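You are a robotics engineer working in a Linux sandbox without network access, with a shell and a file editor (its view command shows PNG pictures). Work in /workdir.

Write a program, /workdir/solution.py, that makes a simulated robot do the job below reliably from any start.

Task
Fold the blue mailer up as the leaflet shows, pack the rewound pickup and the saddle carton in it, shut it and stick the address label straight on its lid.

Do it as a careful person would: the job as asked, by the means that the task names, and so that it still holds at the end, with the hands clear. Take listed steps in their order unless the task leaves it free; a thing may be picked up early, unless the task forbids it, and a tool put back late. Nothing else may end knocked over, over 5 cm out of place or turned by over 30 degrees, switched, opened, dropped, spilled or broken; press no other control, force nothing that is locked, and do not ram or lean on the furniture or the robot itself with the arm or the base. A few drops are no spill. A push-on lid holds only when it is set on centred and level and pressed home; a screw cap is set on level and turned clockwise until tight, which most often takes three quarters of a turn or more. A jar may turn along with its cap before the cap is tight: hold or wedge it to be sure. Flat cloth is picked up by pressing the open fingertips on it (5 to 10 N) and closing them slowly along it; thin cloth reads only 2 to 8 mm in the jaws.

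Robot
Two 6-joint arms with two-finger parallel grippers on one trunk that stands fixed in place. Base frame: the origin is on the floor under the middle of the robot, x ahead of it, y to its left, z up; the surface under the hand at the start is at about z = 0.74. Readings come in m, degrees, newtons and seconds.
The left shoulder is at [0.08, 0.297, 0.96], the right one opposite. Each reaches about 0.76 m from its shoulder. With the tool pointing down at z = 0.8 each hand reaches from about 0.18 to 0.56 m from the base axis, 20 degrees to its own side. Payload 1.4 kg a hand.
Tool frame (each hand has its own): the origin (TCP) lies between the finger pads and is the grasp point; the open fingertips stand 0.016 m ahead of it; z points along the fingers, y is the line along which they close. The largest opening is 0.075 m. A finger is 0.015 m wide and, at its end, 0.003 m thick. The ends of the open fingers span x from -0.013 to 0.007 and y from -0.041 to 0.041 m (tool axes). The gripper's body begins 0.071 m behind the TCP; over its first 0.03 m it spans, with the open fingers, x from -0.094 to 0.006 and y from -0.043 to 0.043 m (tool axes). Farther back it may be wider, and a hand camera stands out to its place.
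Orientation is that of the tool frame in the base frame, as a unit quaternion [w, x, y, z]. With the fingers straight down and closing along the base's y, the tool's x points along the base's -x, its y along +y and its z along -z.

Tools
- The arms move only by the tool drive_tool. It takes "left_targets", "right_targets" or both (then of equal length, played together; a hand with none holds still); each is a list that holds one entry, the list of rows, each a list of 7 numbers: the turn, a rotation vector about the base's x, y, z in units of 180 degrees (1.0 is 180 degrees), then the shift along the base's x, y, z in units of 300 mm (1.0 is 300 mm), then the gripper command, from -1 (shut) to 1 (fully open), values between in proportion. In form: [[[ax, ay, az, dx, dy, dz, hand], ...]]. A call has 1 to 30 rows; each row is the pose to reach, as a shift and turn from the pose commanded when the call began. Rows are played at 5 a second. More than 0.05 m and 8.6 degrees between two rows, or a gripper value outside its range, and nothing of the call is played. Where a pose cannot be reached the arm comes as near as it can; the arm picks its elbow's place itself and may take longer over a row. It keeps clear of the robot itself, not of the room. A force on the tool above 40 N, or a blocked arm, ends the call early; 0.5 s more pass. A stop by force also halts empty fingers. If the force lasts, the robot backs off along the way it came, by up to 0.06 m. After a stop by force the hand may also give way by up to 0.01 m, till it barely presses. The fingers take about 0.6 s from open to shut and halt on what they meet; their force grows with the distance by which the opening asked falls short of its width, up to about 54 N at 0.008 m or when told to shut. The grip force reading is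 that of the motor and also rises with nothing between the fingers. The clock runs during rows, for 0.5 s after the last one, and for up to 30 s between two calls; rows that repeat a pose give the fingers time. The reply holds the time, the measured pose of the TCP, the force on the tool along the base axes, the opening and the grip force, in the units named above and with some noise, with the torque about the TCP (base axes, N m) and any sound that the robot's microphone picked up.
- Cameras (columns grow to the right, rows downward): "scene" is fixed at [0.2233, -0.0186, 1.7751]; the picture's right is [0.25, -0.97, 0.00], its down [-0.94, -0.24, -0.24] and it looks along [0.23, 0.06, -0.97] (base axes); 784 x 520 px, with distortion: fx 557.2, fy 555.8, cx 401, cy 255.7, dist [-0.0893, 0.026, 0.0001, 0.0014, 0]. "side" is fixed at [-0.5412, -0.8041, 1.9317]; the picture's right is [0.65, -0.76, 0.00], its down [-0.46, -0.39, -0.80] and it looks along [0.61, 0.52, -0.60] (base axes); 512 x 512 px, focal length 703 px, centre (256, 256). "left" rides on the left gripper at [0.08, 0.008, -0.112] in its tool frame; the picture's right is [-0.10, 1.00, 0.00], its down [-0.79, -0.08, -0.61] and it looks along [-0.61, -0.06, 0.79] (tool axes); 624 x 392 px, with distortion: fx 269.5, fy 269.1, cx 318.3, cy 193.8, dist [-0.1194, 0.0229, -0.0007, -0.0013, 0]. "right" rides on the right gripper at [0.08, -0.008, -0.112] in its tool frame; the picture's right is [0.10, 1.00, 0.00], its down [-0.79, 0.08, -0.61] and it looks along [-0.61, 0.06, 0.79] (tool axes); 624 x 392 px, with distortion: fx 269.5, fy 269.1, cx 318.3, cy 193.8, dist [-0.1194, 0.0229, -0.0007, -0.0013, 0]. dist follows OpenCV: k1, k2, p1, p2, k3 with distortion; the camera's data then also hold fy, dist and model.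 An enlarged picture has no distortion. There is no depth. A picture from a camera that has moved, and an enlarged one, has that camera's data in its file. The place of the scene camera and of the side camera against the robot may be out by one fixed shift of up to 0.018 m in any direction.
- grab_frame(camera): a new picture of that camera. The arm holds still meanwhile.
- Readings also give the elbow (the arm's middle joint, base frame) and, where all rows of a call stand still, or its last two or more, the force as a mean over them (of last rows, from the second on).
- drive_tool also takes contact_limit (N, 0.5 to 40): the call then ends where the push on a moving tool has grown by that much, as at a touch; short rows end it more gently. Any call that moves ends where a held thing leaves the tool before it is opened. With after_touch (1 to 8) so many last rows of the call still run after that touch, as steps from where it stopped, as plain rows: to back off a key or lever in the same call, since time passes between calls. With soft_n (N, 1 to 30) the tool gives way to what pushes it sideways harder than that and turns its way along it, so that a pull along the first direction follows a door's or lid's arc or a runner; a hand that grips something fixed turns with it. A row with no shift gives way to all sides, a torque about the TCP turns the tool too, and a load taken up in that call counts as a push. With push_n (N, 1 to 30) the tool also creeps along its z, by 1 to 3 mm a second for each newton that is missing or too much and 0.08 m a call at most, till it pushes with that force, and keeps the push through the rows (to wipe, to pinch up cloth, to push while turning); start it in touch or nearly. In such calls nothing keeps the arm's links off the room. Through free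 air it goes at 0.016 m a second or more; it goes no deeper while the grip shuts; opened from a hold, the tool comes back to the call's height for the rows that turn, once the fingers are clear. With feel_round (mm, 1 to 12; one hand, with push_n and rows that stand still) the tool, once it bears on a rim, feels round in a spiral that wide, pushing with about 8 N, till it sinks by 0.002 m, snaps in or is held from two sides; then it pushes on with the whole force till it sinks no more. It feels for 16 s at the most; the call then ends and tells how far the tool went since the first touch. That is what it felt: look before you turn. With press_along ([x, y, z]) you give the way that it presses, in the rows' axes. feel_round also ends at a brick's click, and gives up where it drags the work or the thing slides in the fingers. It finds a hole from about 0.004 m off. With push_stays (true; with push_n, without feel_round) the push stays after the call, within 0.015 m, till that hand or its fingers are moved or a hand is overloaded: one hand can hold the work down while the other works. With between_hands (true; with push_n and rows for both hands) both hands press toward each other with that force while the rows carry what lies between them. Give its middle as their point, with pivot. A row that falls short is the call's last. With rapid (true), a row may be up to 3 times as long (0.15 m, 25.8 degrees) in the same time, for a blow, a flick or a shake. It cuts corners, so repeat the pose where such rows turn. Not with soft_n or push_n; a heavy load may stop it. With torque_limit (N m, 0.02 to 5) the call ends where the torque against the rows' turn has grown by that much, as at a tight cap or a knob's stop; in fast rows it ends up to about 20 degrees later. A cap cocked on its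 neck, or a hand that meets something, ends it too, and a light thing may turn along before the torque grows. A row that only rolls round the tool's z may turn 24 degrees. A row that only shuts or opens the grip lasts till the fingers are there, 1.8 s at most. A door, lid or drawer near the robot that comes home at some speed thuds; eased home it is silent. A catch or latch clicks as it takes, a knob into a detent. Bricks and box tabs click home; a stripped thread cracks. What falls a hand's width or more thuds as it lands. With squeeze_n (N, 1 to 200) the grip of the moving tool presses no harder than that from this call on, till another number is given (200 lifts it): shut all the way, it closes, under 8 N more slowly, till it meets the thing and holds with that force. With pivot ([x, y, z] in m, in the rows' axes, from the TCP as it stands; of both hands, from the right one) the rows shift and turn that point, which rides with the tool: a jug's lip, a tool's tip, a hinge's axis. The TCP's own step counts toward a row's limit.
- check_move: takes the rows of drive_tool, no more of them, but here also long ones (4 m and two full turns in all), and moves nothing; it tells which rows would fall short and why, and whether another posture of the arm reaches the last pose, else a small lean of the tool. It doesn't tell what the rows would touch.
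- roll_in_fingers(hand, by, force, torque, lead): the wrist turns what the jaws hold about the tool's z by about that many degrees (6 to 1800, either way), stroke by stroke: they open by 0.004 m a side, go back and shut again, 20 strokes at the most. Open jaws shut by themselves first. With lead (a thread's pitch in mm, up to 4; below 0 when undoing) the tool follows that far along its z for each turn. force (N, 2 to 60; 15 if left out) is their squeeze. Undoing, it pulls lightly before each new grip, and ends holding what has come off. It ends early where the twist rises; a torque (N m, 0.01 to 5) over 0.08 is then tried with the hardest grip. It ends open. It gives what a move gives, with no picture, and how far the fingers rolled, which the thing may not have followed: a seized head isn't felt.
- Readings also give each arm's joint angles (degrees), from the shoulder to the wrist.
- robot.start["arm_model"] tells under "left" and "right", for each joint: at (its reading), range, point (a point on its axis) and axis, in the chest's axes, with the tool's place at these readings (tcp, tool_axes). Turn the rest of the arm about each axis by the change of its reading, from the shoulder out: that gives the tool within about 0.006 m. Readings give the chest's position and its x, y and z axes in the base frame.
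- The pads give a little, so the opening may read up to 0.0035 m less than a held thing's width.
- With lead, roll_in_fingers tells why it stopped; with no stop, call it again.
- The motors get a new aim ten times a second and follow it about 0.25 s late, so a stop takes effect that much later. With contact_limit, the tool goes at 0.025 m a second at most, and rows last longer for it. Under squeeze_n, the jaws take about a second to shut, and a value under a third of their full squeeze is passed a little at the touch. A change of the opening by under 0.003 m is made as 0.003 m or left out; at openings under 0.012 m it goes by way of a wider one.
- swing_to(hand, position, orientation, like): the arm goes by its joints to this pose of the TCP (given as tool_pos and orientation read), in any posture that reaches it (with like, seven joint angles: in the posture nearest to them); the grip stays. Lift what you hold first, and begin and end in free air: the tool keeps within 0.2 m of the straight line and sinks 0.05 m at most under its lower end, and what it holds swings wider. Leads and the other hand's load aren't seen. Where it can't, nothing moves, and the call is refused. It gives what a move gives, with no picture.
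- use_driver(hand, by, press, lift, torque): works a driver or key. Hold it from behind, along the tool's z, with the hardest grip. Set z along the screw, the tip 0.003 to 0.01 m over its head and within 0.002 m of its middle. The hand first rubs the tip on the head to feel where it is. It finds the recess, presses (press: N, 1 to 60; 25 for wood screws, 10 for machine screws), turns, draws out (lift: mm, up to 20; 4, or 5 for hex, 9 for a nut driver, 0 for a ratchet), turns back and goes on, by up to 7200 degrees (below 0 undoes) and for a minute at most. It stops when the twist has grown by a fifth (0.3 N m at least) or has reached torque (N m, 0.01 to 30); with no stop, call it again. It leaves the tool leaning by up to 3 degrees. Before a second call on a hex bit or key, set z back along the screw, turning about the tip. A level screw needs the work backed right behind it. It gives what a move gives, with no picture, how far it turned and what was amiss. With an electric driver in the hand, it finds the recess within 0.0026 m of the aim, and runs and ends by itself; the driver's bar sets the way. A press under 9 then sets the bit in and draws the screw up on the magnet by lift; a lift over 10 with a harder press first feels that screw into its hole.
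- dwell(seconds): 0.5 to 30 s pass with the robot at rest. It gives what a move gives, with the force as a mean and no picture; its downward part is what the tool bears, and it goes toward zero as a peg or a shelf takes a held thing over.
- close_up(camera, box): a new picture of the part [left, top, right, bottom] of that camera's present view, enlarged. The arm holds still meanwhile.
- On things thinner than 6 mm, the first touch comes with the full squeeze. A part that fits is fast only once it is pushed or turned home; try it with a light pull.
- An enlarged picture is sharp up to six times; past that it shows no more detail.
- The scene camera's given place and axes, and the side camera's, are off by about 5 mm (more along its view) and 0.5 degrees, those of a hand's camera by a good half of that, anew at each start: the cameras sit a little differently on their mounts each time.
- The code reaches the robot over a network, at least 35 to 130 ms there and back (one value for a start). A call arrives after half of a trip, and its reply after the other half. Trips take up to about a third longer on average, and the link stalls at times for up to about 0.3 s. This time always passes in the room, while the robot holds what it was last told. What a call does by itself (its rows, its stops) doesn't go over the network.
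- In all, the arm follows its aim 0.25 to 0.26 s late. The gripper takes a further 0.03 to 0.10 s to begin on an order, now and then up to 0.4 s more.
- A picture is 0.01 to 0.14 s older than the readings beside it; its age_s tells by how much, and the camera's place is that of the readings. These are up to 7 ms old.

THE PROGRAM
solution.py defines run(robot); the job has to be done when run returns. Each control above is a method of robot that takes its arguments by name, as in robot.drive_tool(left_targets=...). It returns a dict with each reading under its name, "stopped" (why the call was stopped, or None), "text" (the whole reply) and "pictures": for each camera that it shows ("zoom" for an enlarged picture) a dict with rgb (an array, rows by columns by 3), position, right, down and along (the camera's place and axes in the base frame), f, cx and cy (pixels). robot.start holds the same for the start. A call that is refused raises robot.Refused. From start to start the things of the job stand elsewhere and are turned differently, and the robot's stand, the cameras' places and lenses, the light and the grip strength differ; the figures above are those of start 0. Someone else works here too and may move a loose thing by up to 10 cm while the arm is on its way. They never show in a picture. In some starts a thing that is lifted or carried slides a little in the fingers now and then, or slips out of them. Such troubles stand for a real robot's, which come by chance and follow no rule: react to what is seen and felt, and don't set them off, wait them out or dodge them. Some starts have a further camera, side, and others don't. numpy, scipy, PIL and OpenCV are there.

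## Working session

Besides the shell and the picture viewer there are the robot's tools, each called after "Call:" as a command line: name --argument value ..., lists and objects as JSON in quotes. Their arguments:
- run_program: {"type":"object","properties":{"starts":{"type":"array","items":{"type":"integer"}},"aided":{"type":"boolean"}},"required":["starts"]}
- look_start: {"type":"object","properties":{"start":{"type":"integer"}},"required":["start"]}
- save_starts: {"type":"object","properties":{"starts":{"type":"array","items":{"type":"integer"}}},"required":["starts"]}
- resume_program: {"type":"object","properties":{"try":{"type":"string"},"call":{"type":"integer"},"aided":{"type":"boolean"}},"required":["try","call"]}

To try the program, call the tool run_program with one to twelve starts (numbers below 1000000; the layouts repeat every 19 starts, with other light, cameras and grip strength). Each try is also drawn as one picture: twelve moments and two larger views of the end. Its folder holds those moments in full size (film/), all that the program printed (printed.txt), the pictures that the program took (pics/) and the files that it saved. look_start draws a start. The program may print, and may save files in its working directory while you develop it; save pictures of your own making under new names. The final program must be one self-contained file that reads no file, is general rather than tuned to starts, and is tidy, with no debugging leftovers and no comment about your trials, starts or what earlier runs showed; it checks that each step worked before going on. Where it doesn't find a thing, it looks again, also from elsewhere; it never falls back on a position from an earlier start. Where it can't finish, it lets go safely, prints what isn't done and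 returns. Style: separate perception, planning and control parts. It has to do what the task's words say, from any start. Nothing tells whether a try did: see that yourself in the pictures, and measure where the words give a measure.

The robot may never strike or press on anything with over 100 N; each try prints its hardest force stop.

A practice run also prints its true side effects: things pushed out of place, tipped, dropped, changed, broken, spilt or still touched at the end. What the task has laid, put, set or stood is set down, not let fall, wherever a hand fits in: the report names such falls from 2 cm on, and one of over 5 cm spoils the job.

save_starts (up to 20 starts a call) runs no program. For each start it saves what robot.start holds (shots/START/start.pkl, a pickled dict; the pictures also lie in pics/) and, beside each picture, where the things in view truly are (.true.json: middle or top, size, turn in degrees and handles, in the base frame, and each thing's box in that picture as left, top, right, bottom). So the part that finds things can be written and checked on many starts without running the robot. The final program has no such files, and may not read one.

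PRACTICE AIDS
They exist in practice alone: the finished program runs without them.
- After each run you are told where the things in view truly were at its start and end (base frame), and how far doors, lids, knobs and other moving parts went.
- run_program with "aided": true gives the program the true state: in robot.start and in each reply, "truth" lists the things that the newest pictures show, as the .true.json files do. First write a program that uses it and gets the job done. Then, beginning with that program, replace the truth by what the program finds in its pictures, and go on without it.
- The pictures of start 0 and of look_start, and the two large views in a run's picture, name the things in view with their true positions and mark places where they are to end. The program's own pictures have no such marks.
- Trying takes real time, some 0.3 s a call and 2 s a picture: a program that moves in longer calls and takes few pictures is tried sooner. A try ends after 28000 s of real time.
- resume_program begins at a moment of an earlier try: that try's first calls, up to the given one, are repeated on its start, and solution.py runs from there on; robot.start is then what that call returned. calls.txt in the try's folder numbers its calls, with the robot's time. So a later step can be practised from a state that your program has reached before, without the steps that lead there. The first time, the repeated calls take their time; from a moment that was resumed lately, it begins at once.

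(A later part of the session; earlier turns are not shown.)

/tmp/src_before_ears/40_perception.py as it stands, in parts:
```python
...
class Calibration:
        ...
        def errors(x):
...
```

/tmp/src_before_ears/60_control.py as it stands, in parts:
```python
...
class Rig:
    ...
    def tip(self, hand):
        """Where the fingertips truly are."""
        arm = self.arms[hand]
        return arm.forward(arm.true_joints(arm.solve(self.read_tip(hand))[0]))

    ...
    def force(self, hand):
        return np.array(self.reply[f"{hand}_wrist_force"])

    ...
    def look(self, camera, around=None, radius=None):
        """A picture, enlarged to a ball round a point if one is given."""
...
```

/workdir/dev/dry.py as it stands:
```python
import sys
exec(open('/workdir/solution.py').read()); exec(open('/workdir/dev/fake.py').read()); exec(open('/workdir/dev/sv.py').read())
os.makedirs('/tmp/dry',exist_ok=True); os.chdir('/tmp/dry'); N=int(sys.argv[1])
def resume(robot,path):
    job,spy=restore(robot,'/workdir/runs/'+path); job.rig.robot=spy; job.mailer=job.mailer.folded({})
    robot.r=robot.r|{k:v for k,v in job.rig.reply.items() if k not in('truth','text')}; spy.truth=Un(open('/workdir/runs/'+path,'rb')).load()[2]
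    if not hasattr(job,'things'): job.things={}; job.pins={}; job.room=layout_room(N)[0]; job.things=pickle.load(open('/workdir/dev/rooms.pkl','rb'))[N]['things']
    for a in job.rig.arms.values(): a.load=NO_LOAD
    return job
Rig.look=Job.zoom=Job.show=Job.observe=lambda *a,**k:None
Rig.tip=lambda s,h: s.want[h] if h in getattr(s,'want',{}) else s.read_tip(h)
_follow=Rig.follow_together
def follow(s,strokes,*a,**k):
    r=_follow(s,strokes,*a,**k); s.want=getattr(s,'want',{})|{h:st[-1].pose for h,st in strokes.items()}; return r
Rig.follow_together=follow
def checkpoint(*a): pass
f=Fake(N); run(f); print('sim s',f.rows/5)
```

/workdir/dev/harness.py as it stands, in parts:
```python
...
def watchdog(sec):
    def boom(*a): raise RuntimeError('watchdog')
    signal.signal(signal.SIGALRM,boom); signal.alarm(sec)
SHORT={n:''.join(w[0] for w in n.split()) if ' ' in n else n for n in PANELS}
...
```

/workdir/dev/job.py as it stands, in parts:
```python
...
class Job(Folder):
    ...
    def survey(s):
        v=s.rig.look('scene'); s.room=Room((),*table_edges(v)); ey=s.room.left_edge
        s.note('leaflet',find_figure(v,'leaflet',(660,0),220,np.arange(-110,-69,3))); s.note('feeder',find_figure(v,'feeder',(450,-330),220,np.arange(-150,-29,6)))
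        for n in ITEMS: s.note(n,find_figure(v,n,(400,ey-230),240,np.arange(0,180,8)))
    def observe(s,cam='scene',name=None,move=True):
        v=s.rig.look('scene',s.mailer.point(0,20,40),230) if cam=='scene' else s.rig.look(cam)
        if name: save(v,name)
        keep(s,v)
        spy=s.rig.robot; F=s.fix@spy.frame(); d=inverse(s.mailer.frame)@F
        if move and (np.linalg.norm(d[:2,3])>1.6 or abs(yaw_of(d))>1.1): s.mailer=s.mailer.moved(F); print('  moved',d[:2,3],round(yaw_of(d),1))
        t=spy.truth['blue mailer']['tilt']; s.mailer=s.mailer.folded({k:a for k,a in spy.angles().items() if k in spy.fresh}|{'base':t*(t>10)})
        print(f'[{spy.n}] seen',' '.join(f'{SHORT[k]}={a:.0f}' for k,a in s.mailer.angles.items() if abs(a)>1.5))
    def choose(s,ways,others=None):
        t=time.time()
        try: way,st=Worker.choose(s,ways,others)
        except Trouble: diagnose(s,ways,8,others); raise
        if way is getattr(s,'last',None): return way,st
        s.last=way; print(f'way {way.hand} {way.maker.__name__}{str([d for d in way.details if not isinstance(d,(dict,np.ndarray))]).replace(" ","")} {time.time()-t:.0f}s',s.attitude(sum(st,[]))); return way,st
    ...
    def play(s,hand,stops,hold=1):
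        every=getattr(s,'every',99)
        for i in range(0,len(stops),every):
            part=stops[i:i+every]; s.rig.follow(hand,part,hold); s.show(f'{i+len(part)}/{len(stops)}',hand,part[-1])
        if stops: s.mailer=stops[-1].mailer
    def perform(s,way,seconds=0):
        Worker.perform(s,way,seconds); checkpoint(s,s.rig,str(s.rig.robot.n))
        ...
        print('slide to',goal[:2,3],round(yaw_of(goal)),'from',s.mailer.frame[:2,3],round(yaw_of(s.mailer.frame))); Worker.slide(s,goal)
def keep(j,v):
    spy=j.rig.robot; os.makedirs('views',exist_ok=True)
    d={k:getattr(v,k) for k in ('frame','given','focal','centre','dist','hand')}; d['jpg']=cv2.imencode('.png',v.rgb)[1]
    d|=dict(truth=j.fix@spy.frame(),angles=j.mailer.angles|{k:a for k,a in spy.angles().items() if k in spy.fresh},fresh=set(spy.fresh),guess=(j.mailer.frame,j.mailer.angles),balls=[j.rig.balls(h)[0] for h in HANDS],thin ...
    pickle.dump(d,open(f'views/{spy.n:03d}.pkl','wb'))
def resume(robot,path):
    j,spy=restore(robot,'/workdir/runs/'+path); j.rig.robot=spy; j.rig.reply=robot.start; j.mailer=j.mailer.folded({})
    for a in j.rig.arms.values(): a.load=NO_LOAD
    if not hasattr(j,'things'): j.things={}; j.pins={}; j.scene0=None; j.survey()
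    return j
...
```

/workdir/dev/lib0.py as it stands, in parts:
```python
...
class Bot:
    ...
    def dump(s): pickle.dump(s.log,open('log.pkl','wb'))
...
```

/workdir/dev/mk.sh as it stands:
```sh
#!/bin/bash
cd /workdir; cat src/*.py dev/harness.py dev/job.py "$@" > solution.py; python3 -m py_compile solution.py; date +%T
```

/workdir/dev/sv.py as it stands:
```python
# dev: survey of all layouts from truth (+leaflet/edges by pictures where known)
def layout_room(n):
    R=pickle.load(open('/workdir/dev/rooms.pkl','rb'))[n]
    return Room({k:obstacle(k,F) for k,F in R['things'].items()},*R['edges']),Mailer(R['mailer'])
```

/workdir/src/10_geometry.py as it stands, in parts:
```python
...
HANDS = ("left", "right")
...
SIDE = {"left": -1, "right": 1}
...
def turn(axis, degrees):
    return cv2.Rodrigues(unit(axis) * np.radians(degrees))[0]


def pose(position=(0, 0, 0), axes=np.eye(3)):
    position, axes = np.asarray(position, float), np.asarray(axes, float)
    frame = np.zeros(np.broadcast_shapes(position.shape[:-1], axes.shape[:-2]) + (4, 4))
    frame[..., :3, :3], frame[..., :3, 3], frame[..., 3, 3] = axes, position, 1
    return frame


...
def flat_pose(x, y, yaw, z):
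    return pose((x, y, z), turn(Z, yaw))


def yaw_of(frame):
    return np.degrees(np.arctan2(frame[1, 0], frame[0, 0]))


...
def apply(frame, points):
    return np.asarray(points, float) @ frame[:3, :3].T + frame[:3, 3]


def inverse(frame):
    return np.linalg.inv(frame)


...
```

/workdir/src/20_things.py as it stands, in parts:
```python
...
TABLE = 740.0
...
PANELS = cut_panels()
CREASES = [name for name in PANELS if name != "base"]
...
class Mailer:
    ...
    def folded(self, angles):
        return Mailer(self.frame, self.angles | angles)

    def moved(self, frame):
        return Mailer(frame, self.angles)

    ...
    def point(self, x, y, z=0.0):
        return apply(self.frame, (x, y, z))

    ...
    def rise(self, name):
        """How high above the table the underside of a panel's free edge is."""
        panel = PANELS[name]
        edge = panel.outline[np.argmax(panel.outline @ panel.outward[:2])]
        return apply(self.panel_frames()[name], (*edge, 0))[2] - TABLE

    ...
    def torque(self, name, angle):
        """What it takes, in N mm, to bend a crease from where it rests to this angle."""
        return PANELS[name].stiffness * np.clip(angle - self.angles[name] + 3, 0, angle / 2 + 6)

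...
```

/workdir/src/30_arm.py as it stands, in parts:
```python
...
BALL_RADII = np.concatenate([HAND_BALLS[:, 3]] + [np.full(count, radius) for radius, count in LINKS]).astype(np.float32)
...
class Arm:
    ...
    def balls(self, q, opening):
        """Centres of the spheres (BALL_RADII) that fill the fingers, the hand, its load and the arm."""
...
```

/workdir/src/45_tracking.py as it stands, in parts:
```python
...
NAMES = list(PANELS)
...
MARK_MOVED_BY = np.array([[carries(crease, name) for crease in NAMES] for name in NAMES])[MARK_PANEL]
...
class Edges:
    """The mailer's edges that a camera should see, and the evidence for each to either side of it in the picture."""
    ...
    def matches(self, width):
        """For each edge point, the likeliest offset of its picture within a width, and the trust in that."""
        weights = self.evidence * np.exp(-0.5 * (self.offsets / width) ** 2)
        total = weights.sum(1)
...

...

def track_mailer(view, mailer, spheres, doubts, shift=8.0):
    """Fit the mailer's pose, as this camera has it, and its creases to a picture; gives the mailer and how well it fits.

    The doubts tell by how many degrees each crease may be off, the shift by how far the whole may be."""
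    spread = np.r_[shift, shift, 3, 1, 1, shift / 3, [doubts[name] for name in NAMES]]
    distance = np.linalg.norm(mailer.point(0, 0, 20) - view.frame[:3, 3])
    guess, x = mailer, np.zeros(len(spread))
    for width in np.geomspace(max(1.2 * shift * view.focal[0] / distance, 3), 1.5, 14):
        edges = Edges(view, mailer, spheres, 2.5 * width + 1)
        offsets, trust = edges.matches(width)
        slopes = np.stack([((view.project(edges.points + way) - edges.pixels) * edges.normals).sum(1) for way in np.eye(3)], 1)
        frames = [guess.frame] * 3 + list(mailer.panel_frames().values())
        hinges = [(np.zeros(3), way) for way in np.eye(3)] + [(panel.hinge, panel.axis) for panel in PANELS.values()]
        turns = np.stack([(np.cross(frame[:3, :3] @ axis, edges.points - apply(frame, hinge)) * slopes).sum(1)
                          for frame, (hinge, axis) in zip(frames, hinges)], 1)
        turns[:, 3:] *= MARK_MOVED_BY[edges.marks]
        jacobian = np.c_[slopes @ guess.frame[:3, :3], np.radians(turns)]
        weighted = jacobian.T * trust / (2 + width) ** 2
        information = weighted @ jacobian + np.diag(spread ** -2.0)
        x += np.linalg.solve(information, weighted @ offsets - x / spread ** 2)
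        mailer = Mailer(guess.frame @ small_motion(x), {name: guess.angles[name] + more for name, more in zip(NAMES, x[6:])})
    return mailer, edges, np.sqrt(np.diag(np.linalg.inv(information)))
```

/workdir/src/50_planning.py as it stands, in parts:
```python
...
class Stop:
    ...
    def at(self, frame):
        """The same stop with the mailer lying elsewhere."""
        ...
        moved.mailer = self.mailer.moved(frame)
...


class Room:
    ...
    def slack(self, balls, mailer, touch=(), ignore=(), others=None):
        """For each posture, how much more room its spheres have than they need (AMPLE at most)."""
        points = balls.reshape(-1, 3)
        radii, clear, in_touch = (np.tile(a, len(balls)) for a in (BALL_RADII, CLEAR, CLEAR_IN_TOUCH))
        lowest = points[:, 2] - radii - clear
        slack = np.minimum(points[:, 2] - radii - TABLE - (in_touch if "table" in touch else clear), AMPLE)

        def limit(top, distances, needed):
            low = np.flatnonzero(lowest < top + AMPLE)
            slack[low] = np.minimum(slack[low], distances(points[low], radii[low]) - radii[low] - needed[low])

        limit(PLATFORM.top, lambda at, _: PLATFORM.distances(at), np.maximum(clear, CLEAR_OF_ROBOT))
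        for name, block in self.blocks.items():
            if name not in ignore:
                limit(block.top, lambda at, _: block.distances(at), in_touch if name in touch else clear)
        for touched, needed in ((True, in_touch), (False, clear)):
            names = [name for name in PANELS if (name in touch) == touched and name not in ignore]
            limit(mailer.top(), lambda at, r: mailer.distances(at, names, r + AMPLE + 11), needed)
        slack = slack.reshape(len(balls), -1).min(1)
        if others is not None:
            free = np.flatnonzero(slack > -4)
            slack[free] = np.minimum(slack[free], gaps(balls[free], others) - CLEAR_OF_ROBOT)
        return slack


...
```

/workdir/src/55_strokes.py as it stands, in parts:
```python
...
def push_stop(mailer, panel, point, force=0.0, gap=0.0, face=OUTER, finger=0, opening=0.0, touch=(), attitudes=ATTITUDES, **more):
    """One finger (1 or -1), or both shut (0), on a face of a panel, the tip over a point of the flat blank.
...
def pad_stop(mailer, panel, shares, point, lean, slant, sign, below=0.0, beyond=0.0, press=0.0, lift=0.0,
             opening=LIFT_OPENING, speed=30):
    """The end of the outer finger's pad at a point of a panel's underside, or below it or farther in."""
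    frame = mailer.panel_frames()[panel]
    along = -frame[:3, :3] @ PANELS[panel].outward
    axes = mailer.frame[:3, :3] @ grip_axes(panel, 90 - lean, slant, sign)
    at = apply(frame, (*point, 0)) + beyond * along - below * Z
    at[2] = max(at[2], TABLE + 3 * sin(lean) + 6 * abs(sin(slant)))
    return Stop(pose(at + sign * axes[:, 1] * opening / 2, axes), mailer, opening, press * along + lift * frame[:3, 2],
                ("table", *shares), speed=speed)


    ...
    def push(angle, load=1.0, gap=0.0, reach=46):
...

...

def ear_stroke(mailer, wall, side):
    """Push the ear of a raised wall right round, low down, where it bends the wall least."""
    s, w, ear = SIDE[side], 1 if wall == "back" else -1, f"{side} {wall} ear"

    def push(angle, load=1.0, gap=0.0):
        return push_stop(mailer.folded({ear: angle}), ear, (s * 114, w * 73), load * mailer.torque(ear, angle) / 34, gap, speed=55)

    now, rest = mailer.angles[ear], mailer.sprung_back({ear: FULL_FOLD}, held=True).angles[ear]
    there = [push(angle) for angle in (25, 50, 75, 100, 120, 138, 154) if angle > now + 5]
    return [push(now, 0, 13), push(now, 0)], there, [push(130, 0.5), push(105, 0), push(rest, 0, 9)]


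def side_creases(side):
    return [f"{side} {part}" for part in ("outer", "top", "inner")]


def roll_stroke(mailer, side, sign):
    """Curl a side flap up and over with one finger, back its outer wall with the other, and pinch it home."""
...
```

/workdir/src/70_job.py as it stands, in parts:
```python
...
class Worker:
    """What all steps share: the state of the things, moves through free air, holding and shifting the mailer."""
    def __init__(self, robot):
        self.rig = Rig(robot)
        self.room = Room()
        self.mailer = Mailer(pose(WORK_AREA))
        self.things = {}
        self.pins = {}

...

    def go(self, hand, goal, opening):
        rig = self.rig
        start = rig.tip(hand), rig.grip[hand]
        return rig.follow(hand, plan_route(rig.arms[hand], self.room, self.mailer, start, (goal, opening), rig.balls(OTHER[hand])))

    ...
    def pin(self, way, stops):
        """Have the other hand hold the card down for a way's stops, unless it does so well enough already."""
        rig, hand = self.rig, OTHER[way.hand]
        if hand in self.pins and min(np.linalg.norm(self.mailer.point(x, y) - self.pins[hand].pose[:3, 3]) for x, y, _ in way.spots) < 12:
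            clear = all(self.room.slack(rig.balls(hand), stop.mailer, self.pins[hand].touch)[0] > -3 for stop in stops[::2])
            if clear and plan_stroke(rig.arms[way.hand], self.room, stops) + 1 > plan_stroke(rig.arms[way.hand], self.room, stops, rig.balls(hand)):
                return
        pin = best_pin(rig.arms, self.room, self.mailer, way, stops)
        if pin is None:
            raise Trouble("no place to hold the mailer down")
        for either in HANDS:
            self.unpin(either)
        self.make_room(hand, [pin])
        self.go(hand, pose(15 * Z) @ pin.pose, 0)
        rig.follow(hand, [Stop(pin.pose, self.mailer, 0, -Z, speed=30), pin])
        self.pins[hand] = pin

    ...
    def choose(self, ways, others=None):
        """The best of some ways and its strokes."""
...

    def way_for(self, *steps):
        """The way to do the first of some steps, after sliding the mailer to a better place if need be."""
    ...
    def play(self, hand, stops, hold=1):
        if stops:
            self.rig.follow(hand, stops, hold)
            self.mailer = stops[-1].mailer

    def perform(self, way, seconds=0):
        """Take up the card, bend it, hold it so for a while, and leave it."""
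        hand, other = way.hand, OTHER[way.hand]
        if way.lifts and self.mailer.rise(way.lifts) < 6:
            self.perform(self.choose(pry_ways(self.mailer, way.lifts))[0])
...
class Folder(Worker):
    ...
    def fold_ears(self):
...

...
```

View /tmp/m.png

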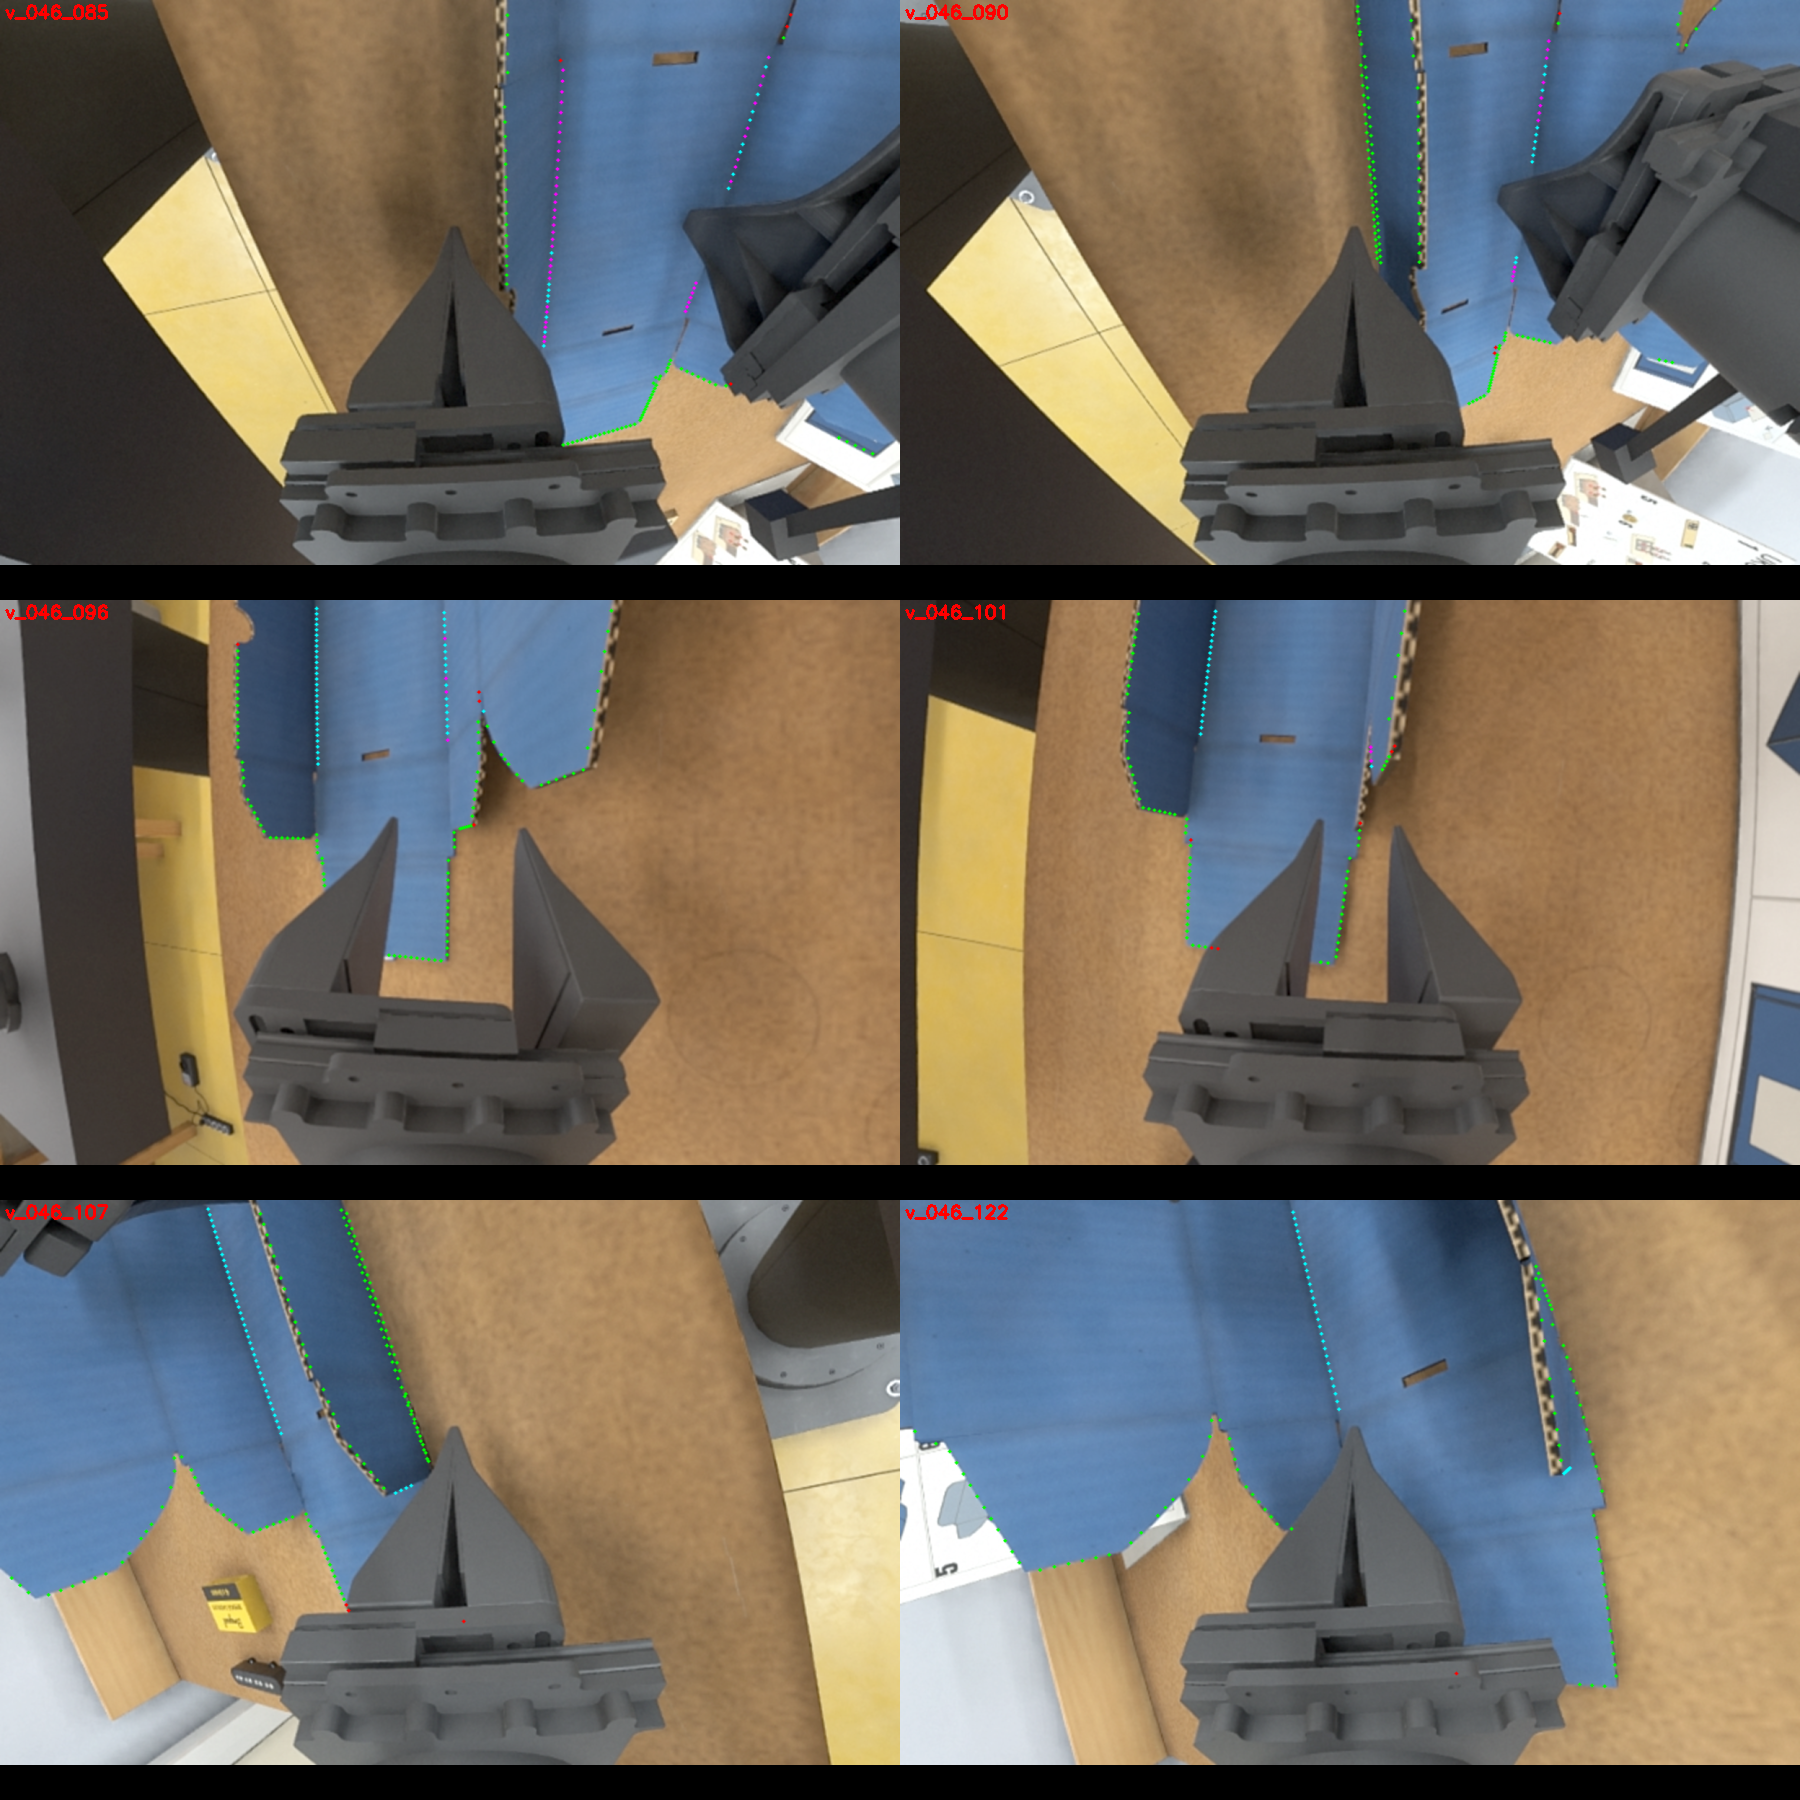

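```bash
cd /workdir && python3 - <<'EOF'
p='src/45_tracking.py'; s=open(p).read()
s=s.replace('''    return mailer, edges, np.sqrt(np.diag(np.linalg.inv(information)))
''','''    return Sight(mailer, Edges(view, mailer, spheres, 5), np.sqrt(np.diag(np.linalg.inv(information))), x / spread)


class Sight:
    """The mailer as fitted to a picture, with how well it fits and how sure each crease's angle is."""

    def __init__(self, mailer, edges, errors, surprise):
        self.mailer, self.doubts, self.place_doubt = mailer, dict(zip(NAMES, errors[6:])), errors[:2].max()
        self.score = edges.support(1.5) - np.minimum(surprise ** 2, 9).sum() / 2
        matched = edges.matches(1.5)[1][edges.stark] > 0.3
        self.good = matched.sum() > 30 and matched.mean() > 0.65

    def levelled(self, about):
        """The mailer laid level again, turned about a point."""
        frame = self.mailer.frame
        axes = turn(Z, yaw_of(frame))
        return self.mailer.moved(pose(about - axes @ apply(inverse(frame), about), axes))


def scan_crease(view, mailer, spheres, name):
    """The angle of one crease that a picture supports best, wherever the crease is believed to be."""
    angles, marks = np.arange(0, 161, 4), MARK_MOVED_BY[:, NAMES.index(name)]
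    support = [Edges(view, mailer.folded({name: angle}), spheres, 7, marks).support(2.5) for angle in angles]
    return angles[np.argmax(support - np.abs(angles - mailer.angles[name]) / 30)]


def see_mailer(view, mailer, spheres, doubts):
    """The best fit from several first guesses; creases that are much in doubt are searched all round."""
    def best(*sights):
        return max(sights, key=lambda sight: sight.score)

    sight = best(*(track_mailer(view, mailer, spheres, doubts, shift) for shift in (4, 10)))
    if not sight.good:
        sight = best(sight, *(track_mailer(view, mailer.moved(mailer.frame @ flat_pose(*step, 0)), spheres, doubts, 12)
                              for step in itertools.product((-22, 0, 22), (-22, 0, 22), (-7, 7))))
    for name in [name for name in CREASES if doubts[name] > 9]:
        angle = scan_crease(view, sight.mailer, spheres, name)
        if abs(angle - sight.mailer.angles[name]) > 8:
            other = track_mailer(view, sight.mailer.folded({name: angle}), spheres, doubts, 4)
            sight = other if other.score > sight.score + 3 else sight
    return sight
''')
s=s.replace('''Fit the mailer's pose, as this camera has it, and its creases to a picture; gives the mailer and how well it fits.''','''Fit the mailer's pose, as this camera has it, and its creases to a picture.''').replace("doubts, shift=8.0):","doubts, shift):")
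open(p,'w').write(s)

p='src/20_things.py'; s=open(p).read()
s=s.replace("(*edge, 0))[2] - TABLE","(*edge, 0))[2] - self.frame[2, 3]")
open(p,'w').write(s)
p='src/55_strokes.py'; s=open(p).read()
s=s.replace("at[2] = max(at[2], TABLE + 3","at[2] = max(at[2], mailer.frame[2, 3] + 3")
s=s.replace('''        return push_stop(mailer.folded({ear: angle}), ear, (s * 114, w * 73), load * mailer.torque(ear, angle) / 34, gap, speed=55)''',
'''        return push_stop(mailer.folded({ear: angle}), ear, (s * 117, w * 66), load * mailer.torque(ear, angle) / 37, gap, speed=55)''')
s=s.replace("there = [push(angle) for angle in (25, 50, 75, 100, 120, 138, 154) if angle > now + 5]","there = [push(angle, load) for angle, load in ((25, 2), (50, 2), (75, 1.5), (100, 1), (120, 1), (138, 0.7), (152, 0.5)) if angle > now + 5]")
open(p,'w').write(s)
p='src/50_planning.py'; s=open(p).read()
s=s.replace("points[:, 2] - radii - TABLE - (in_touch","points[:, 2] - radii - mailer.frame[2, 3] - (in_touch")
open(p,'w').write(s)

p='src/70_job.py'; s=open(p).read()
s=s.replace('''        self.things = {}
''','''        self.doubts = dict.fromkeys(PANELS, 1.0)
        self.things = {}
''')
s=s.replace('''    def go(self, hand, goal, opening):''','''    def observe(self, camera):
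        """Look at the mailer and take it as this camera has it; gives whether it was made out."""
        rig = self.rig
        view = rig.look(camera) if camera in HANDS else rig.look(camera, self.mailer.point(0, 20, 40), 230)
        solid = np.concatenate([np.c_[rig.balls(hand)[0], BALL_RADII] for hand in HANDS])
        doubts = {name: max(doubt, 2 + 3 * (self.mailer.angles[name] > 8)) for name, doubt in self.doubts.items()}
        sight = see_mailer(view, self.mailer, solid, doubts | ({} if self.mailer.angles["base"] else {"base": 1e-6}))
        if sight.good:
            self.mailer = sight.levelled(rig.tip(camera)[:3, 3] if camera in HANDS else self.mailer.point(0, 0))
            self.mailer = self.mailer.folded({"base": round(self.mailer.angles["base"], 3)})
            self.doubts = sight.doubts
        return sight.good

    def go(self, hand, goal, opening):''')
s=s.replace('''            self.rig.follow(hand, stops, hold)
            self.mailer = stops[-1].mailer
''','''            self.rig.follow(hand, stops, hold)
            self.expect(stops[-1].mailer)

    def expect(self, mailer):
        self.doubts |= {name: 12.0 for name in PANELS if abs(mailer.angles[name] - self.mailer.angles[name]) > 4}
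        self.mailer = mailer
''')
s=s.replace('''        if hand in self.pins and min(np.linalg.norm(self.mailer.point(x, y) - self.pins[hand].pose[:3, 3]) for x, y, _ in way.spots) < 12:''',
'''        old = self.pins.get(hand)
        if old and min(np.linalg.norm(old.mailer.point(x, y) - old.pose[:3, 3]) for x, y, _ in way.spots) < 12:''')
s=s.replace("self.pins[hand].touch)[0] > -3 for stop in stops[::2])","old.touch)[0] > -3 for stop in stops[::2])")
open(p,'w').write(s)

p='dev/job.py'; s=open(p).read()
a=s.index("    def observe(s,"); b=s.index("    def choose(s,")
s=s[:a]+'''    def observe(s,cam='scene'):
        old=s.mailer; dd=dict(s.doubts); look=s.rig.look; got=[]
        s.rig.look=lambda *a: got.append(look(*a)) or got[-1]
        t=time.time(); ok=Worker.observe(s,cam); del s.rig.look; spy=s.rig.robot; keep(s,got[0],old,dd); d=inverse(old.frame)@s.mailer.frame; A=s.mailer.angles
        if 'blue mailer' in spy.truth: s.fix=s.mailer.frame@inverse(spy.frame()) if ok and spy.truth['blue mailer']['tilt']<3 else s.fix
        T={k:a for k,a in spy.angles().items() if k in spy.fresh}
        print(f'[{spy.n}] {"seen" if ok else "UNSEEN"} {cam[0]} d{np.round(d[:3,3]).astype(int).tolist()}y{yaw_of(d):.0f}'.replace(', ',','),' '.join(f'{SHORT[k]}={a:.0f}'+(f'?{s.doubts[k]:.0f}' if s.doubts[k]>6 else '')+(f'!{T[k]:.0f}' if abs(T.get(k,a)-a)>4 else '') for k,a in A.items() if abs(a)>3.5 or abs(T.get(k,a)-a)>4))
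        return ok
'''+s[b:]
s=s.replace("        if stops: s.mailer=stops[-1].mailer\n","        if stops: s.expect(stops[-1].mailer)\n")
a=s.index("def keep(j,v):"); b=s.index("def resume(")
s=s[:a]+'''def keep(j,v,old,doubts):
    spy=j.rig.robot; os.makedirs('views',exist_ok=True)
    d={k:getattr(v,k) for k in ('frame','given','focal','centre','dist','hand')}; d['jpg']=cv2.imencode('.png',v.rgb)[1]
    d|=dict(truth=j.mailer.frame,angles=j.mailer.angles|{k:a for k,a in spy.angles().items() if k in spy.fresh},fresh=set(spy.fresh),guess=(old.frame,old.angles),doubts=doubts,balls=[j.rig.balls(h)[0] for h in HANDS],things=dict(j.things))
    pickle.dump(d,open(f'views/{spy.n:03d}.pkl','wb'))
'''+s[b:]
s=s.replace("    if not hasattr(j,'things'): j.things={}; j.pins={}; j.scene0=None; j.survey()","    if not hasattr(j,'doubts'): j.doubts=dict.fromkeys(PANELS,2.)\n    if not hasattr(j,'things'): j.things={}; j.pins={}; j.scene0=None; j.survey()")
open(p,'w').write(s)
p='dev/dry.py'; s=open(p).read()
s=s.replace("    for a in job.rig.arms.values()","    if not hasattr(job,'doubts'): job.doubts=dict.fromkeys(PANELS,2.)\n    for a in job.rig.arms.values()").replace("Rig.look=Job.zoom=Job.show=Job.observe=lambda *a,**k:None","Rig.look=Job.zoom=Job.show=lambda *a,**k:None\ndef _obs(s,*a): s.doubts=dict.fromkeys(PANELS,2.); return True\nJob.observe=_obs")
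open(p,'w').write(s)
EOF
cat > dev/e25.py <<'EOF'
def run(robot):
    watchdog(900)
    j=resume(robot,'046_start3/ck_101.pkl'); rig=j.rig; spy=rig.robot; j.every=1
    j.perform(j.way_for(functools.partial(ear_ways, wall='front', side='left')), 4)
    j.perform(j.way_for(functools.partial(ear_ways, wall='back', side='left')), 4)
    j.every=9
    j.perform(j.way_for(functools.partial(ear_ways, wall='front', side='right')), 4)
    j.perform(j.way_for(functools.partial(ear_ways, wall='back', side='right')), 4)
EOF
dev/mk.sh dev/e25.py; python3 dev/dry.py 3 2>&1 | tail
```

```text
23:38:18
way left ear_stroke['front','left'] 0s 36@-150c-28 24@180c-24
way left ear_stroke['back','left'] 0s 36@150c-21 36@170c-25 36@-170c-28 24@-120c-23 24@-90c-21 24@-150c-25
way right ear_stroke['front','right'] 0s 36@-30c-152 36@-10c-152 36@10c-155
way right ear_stroke['back','right'] 0s 36@30c174 36@10c178 36@-10c-178 24@-30c-178
sim s 78.8
```

Call:
resume_program --try "046_start3" --call 101 --aided true

```text
start 3: the program ran to its end; ended at 404 s after 54 calls; force stops 0; side effects: ret box is still touched; picture: runs/048_start3/film.png
truly, at the start (base frame, m): blue mailer middle [0.355, -0.138, 0.741], turned -66.0 degrees; rewound pickup middle [0.29, 0.15, 0.748], turned 126.0 degrees; blue mailer inside top [0.358, -0.136, 0.743], turned -66.0 degrees; saddle carton middle [0.476, 0.147, 0.748], turned 41.0 degrees; address label middle [0.341, -0.446, 0.815], turned -94.0 degrees; blue mailer right front ear middle [0.325, -0.263, 0.741], turned to -0.0 degrees (shut 90.0, open 0.0); blue mailer front wall middle [0.282, -0.171, 0.741], turned to 0.0 degrees (shut 90.0, open 0.0); blue mailer right outer wall middle [0.401, -0.24, 0.741],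 turned to -0.0 degrees (shut 90.0, open 0.0); blue mailer right wall top middle [0.414, -0.27, 0.741], turned to -0.0 degrees (shut 90.0, open 0.0); blue mailer right inner wall middle [0.427, -0.298, 0.741], turned to -0.0 degrees (shut 90.0, open 0.0); label feeder middle [0.383, -0.45, 0.777], turned -94.0 degrees; blue mailer right back ear middle [0.469, -0.198, 0.741], turned to 0.0 degrees (shut 90.0, open 0.0); blue mailer left front ear middle [0.241, -0.077, 0.741], turned to -0.0 degrees (shut 90.0, open 0.0); blue mailer back wall middle [0.428, -0.104, 0.741], turned to -0.0 degrees (shut 90.0, open 0.0); blue mailer left outer wall middle [0.309, -0.035, 0.741], turned to -0.0 degrees (shut 90.0, open 0.0); blue mailer left wall top middle [0.295, -0.006, 0.741], turned to -0.0 degrees (shut 90.0, open 0.0)
truly, at the end (base frame, m): blue mailer middle [0.364, -0.064, 0.741], turned -90.0 degrees; rewound pickup middle [0.571, 0.193, 0.748], turned 179.0 degrees; blue mailer inside top [0.368, -0.064, 0.743], turned -90.0 degrees; saddle carton middle [0.557, 0.12, 0.748], turned 0.0 degrees; address label middle [0.341, -0.446, 0.815], turned -94.0 degrees; blue mailer right back ear middle [0.405, -0.145, 0.776], turned to 89.5 degrees (shut 90.0, open 0.0); blue mailer right outer wall middle [0.363, -0.177, 0.742], turned to 0.6 degrees (shut 90.0, open 0.0); blue mailer left back ear middle [0.406, 0.016, 0.776], turned to 88.2 degrees (shut 90.0, open 0.0); blue mailer right wall top middle [0.363, -0.209, 0.742], turned to 0.5 degrees (shut 90.0, open 0.0); blue mailer left front ear middle [0.327, 0.016, 0.774], turned to 89.6 degrees (shut 90.0, open 0.0); blue mailer right front ear middle [0.326, -0.145, 0.774], turned to 88.6 degrees (shut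 90.0, open 0.0); blue mailer left outer wall middle [0.365, 0.048, 0.742], turned to 0.1 degrees (shut 90.0, open 0.0); blue mailer right inner wall middle [0.363, -0.241, 0.743], turned to -0.0 degrees (shut 90.0, open 0.0); blue mailer back wall middle [0.427, -0.065, 0.768], turned to 66.8 degrees (shut 90.0, open 0.0); blue mailer front wall middle [0.305, -0.064, 0.769], turned to 74.4 degrees (shut 90.0, open 0.0); blue mailer left wall top middle [0.365, 0.08, 0.742], turned to 1.2 degrees (shut 90.0, open 0.0)
truly, parts that move: blue mailer right front ear turns from 90 (shut) to 0 (open) degrees: -0 at the start, -1.1 to 153 on the way, 88.6 at the end; blue mailer front wall turns from 90 (shut) to 0 (open) degrees: 0 at the start, 0 to 83.7 on the way, 74.4 at the end; blue mailer right outer wall turns from 90 (shut) to 0 (open) degrees: -0 at the start, -0 to 0.9 on the way, 0.6 at the end; blue mailer right wall top turns from 90 (shut) to 0 (open) degrees: -0 at the start, -0 to 0.5 on the way, 0.5 at the end; blue mailer right inner wall turns from 90 (shut) to 0 (open) degrees: -0 at the start, -0 to -0 on the way, -0 at the end; blue mailer right back ear turns from 90 (shut) to 0 (open) degrees: 0 at the start, 0 to 154.6 on the way, 89.5 at the end; blue mailer left front ear turns from 90 (shut) to 0 (open) degrees: -0 at the start, -1.1 to 154.8 on the way, 89.6 at the end; blue mailer back wall turns from 90 (shut) to 0 (open) degrees: -0 at the start, -0 to 79.7 on the way, 66.8 at the end
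 F[-2,1,0] o0.0 M[0,0]y-0t0 front=77/83 lfe=140/138
[116] 7/7 l[-50,-35,18] e[1,-5,0] F[0,1,1] o0.0 M[0,0]y-0t0 front=77/83 lfe=154/152
[118] 1/3 l[-59,-24,20] e[3,-3,0] F[-1,-1,1] o0.0 M[0,0]y-0t0 front=76/83 lfe=136/130
[119] 2/3 l[-77,-17,18] e[0,-1,-3] F[1,1,-1] o0.0 M[0,0]y-0t0 front=76/83 lfe=108/105
[120] 3/3 l[-103,-20,17] e[0,1,-3] F[1,1,-2] o0.0 M[0,0]y-0t0 front=76/83 lfe=90/79
[121] seen l d[-2,2,0]y1 front=77 back=78 lfe=90
CK 121 121
way left ear_stroke['back','left'] 0s 36@170c-25 36@-170c-28 36@-150c-28
[123] seen l d[1,-2,2]y-0 front=77 back=80 lfe=90 lbe=4
[124] 1/2 l[-119,72,15] e[-1,1,3] F[-1,-1,0] o0.0 M[0,0]y-0t0 
[125] 2/2 l[-118,58,14] e[-1,0,-1] F[0,2,-1] o0.0 M[0,0]y-0t0 
[126] 1/7 l[-116,43,16] e[1,-2,-1] F[0,4,-1] o0.0 M[0,0]y-0t0 lbe=26/25
[127] 2/7 l[-108,31,18] e[1,0,-2] F[-1,2,-1] o0.0 M[0,0]y-0t0 lbe=49/50
[128] 3/7 l[-94,21,21] e[2,0,-1] F[-1,2,-2] o0.0 M[0,0]y-0t0 lbe=77/75
[129] 4/7 l[-77,18,22] e[2,1,0] F[-1,2,0] o0.0 M[0,0]y-0t0 lbe=103/100
[130] 5/7 l[-62,22,24] e[5,2,2] F[0,1,-1] o0.0 M[0,0]y-0t0 back=74/80 lbe=124/120
[131] 6/7 l[-53,31,26] e[2,5,5] F[0,-1,4] o0.0 M[0,0]y-0t0 back=71/80 lbe=139/138
[132] 7/7 l[-47,38,23] e[2,4,4] F[-1,-4,3] o0.0 M[0,0]y-0t0 back=70/80 lbe=153/152
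[134] 1/3 l[-58,24,22] e[2,1,1] F[-1,-1,-1] o0.0 M[0,0]y-0t0 back=70/80 lbe=129/130
[135] 2/3 l[-76,15,18] e[0,-2,-5] F[1,1,-2] o0.0 M[0,0]y-0t0 back=70/80 lbe=105/105
[136] 3/3 l[-102,21,19] e[1,-1,-3] F[1,1,-1] o0.0 M[0,0]y-0t0 back=70/80 lbe=88/79
[137] seen l d[-1,2,-1]y0 front=77 back=70 lfe=90 lbe=88
CK 137 137
way right ear_stroke['front','right'] 0s 36@-30c-152 36@-10c-152 36@10c-155
[141] pin 0@-180c-180  l[-47,-3,0] e[-2,-3,-3] F[-1,0,20] o0.0 M[0,0]y0t0 
[143] seen r d[1,-4,0]y-0 front=77 back=70 lfe=90 lbe=88
[144] 2/2 r[116,-63,14] e[-1,0,0] F[0,-1,1] o0.0 M[0,0]y-0t0 
[145] 7/7 r[51,-35,20] e[1,-3,-1] F[1,2,-1] o0.0 M[0,0]y-0t0 rfe=153/152
[147] 3/3 r[101,-21,25] e[-2,1,2] F[-1,2,0] o0.0 M[0,0]y-0t0 rfe=89/79 front=74/77
[148] seen r d[2,-1,1]y-0 front=75 back=68 lfe=90 lbe=88 rfe=89
CK 148 148
way right ear_stroke['back','right'] 0s 36@30c174 36@10c178 36@-10c-178
[150] seen r d[-2,-1,0]y0 front=75 back=69 lfe=90 lbe=88 rfe=89
[151] 2/2 r[118,66,8] e[0,-1,-3] F[1,3,-2] o0.0 M[0,0]y0t0 
[152] 7/7 r[50,40,23] e[1,3,0] F[0,-1,2] o0.0 M[0,0]y0t0 rbe=155/152 back=67/69
[154] 3/3 r[101,26,25] e[-1,0,-1] F[-1,-1,-1] o0.0 M[0,0]y0t0 rbe=90/79 back=67/69
[155] seen r d[1,0,1]y-0 front=74 back=66 lfe=90 lbe=88 rfe=88 rbe=88
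CK 155 155
```

```bash
cd /workdir && python3 - <<'EOF'
p='src/55_strokes.py'; s=open(p).read()
a=s.index("def ear_stroke("); b=s.index("def side_creases(")
s=s[:a]+'''def ear_stroke(mailer, wall, side):
    """Push the ear of a raised wall right round; low down, and dragging it down so that the wall stays up."""
    s, w, ear = SIDE[side], 1 if wall == "back" else -1, f"{side} {wall} ear"

    def push(angle, load=0.0, gap=0.0, drag=0.0):
        state = mailer.folded({ear: angle, wall: mailer.angles[wall] + drag * max(88 - mailer.angles[wall], 0)})
        stop = push_stop(state, ear, (s * 117, w * (68 - 5 * drag)), load * mailer.torque(ear, angle) / 37, gap, touch=("table", "base"), speed=55)
        stop.force[2] -= 1.2 * drag * (load > 0)
        return stop

    now = mailer.angles[ear]
    course = ((25, 2, 0), (50, 2, 0), (75, 1.5, 0.3), (100, 1, 0.7), (120, 1, 1), (138, 0.7, 1), (152, 0.5, 1))
    there = [push(angle, load, 0, drag) for angle, load, drag in course if angle > now + 5]
    return [push(now, 0, 13), push(now)], there, [push(130, 0.5, 0, 1), push(105, 0.1, 0, 1), push(88, 0, 3, 1), push(88, 0, 14)]


'''+s[b:]
open(p,'w').write(s)
EOF
cat > dev/e25.py <<'EOF'
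def run(robot):
    watchdog(900)
    j=resume(robot,'046_start3/ck_101.pkl'); rig=j.rig; spy=rig.robot; j.every=3
    j.fold_ears()
EOF
dev/mk.sh dev/e25.py; python3 dev/dry.py 3 2>&1 | tail
```

```text
23:41:00
way left ear_stroke['front','left'] 0s 36@-170c-50
way left ear_stroke['back','left'] 0s 36@170c-73 48@180c-75 48@-165c-70 60@-160c-69 60@-150c-64 60@-160c-69
way right ear_stroke['front','right'] 0s 36@-10c-130
way right ear_stroke['back','right'] 0s 36@30c-107 36@10c-107 48@-0c-105 48@-15c-110 60@-20c-111 60@-20c-111
sim s 88.2
```

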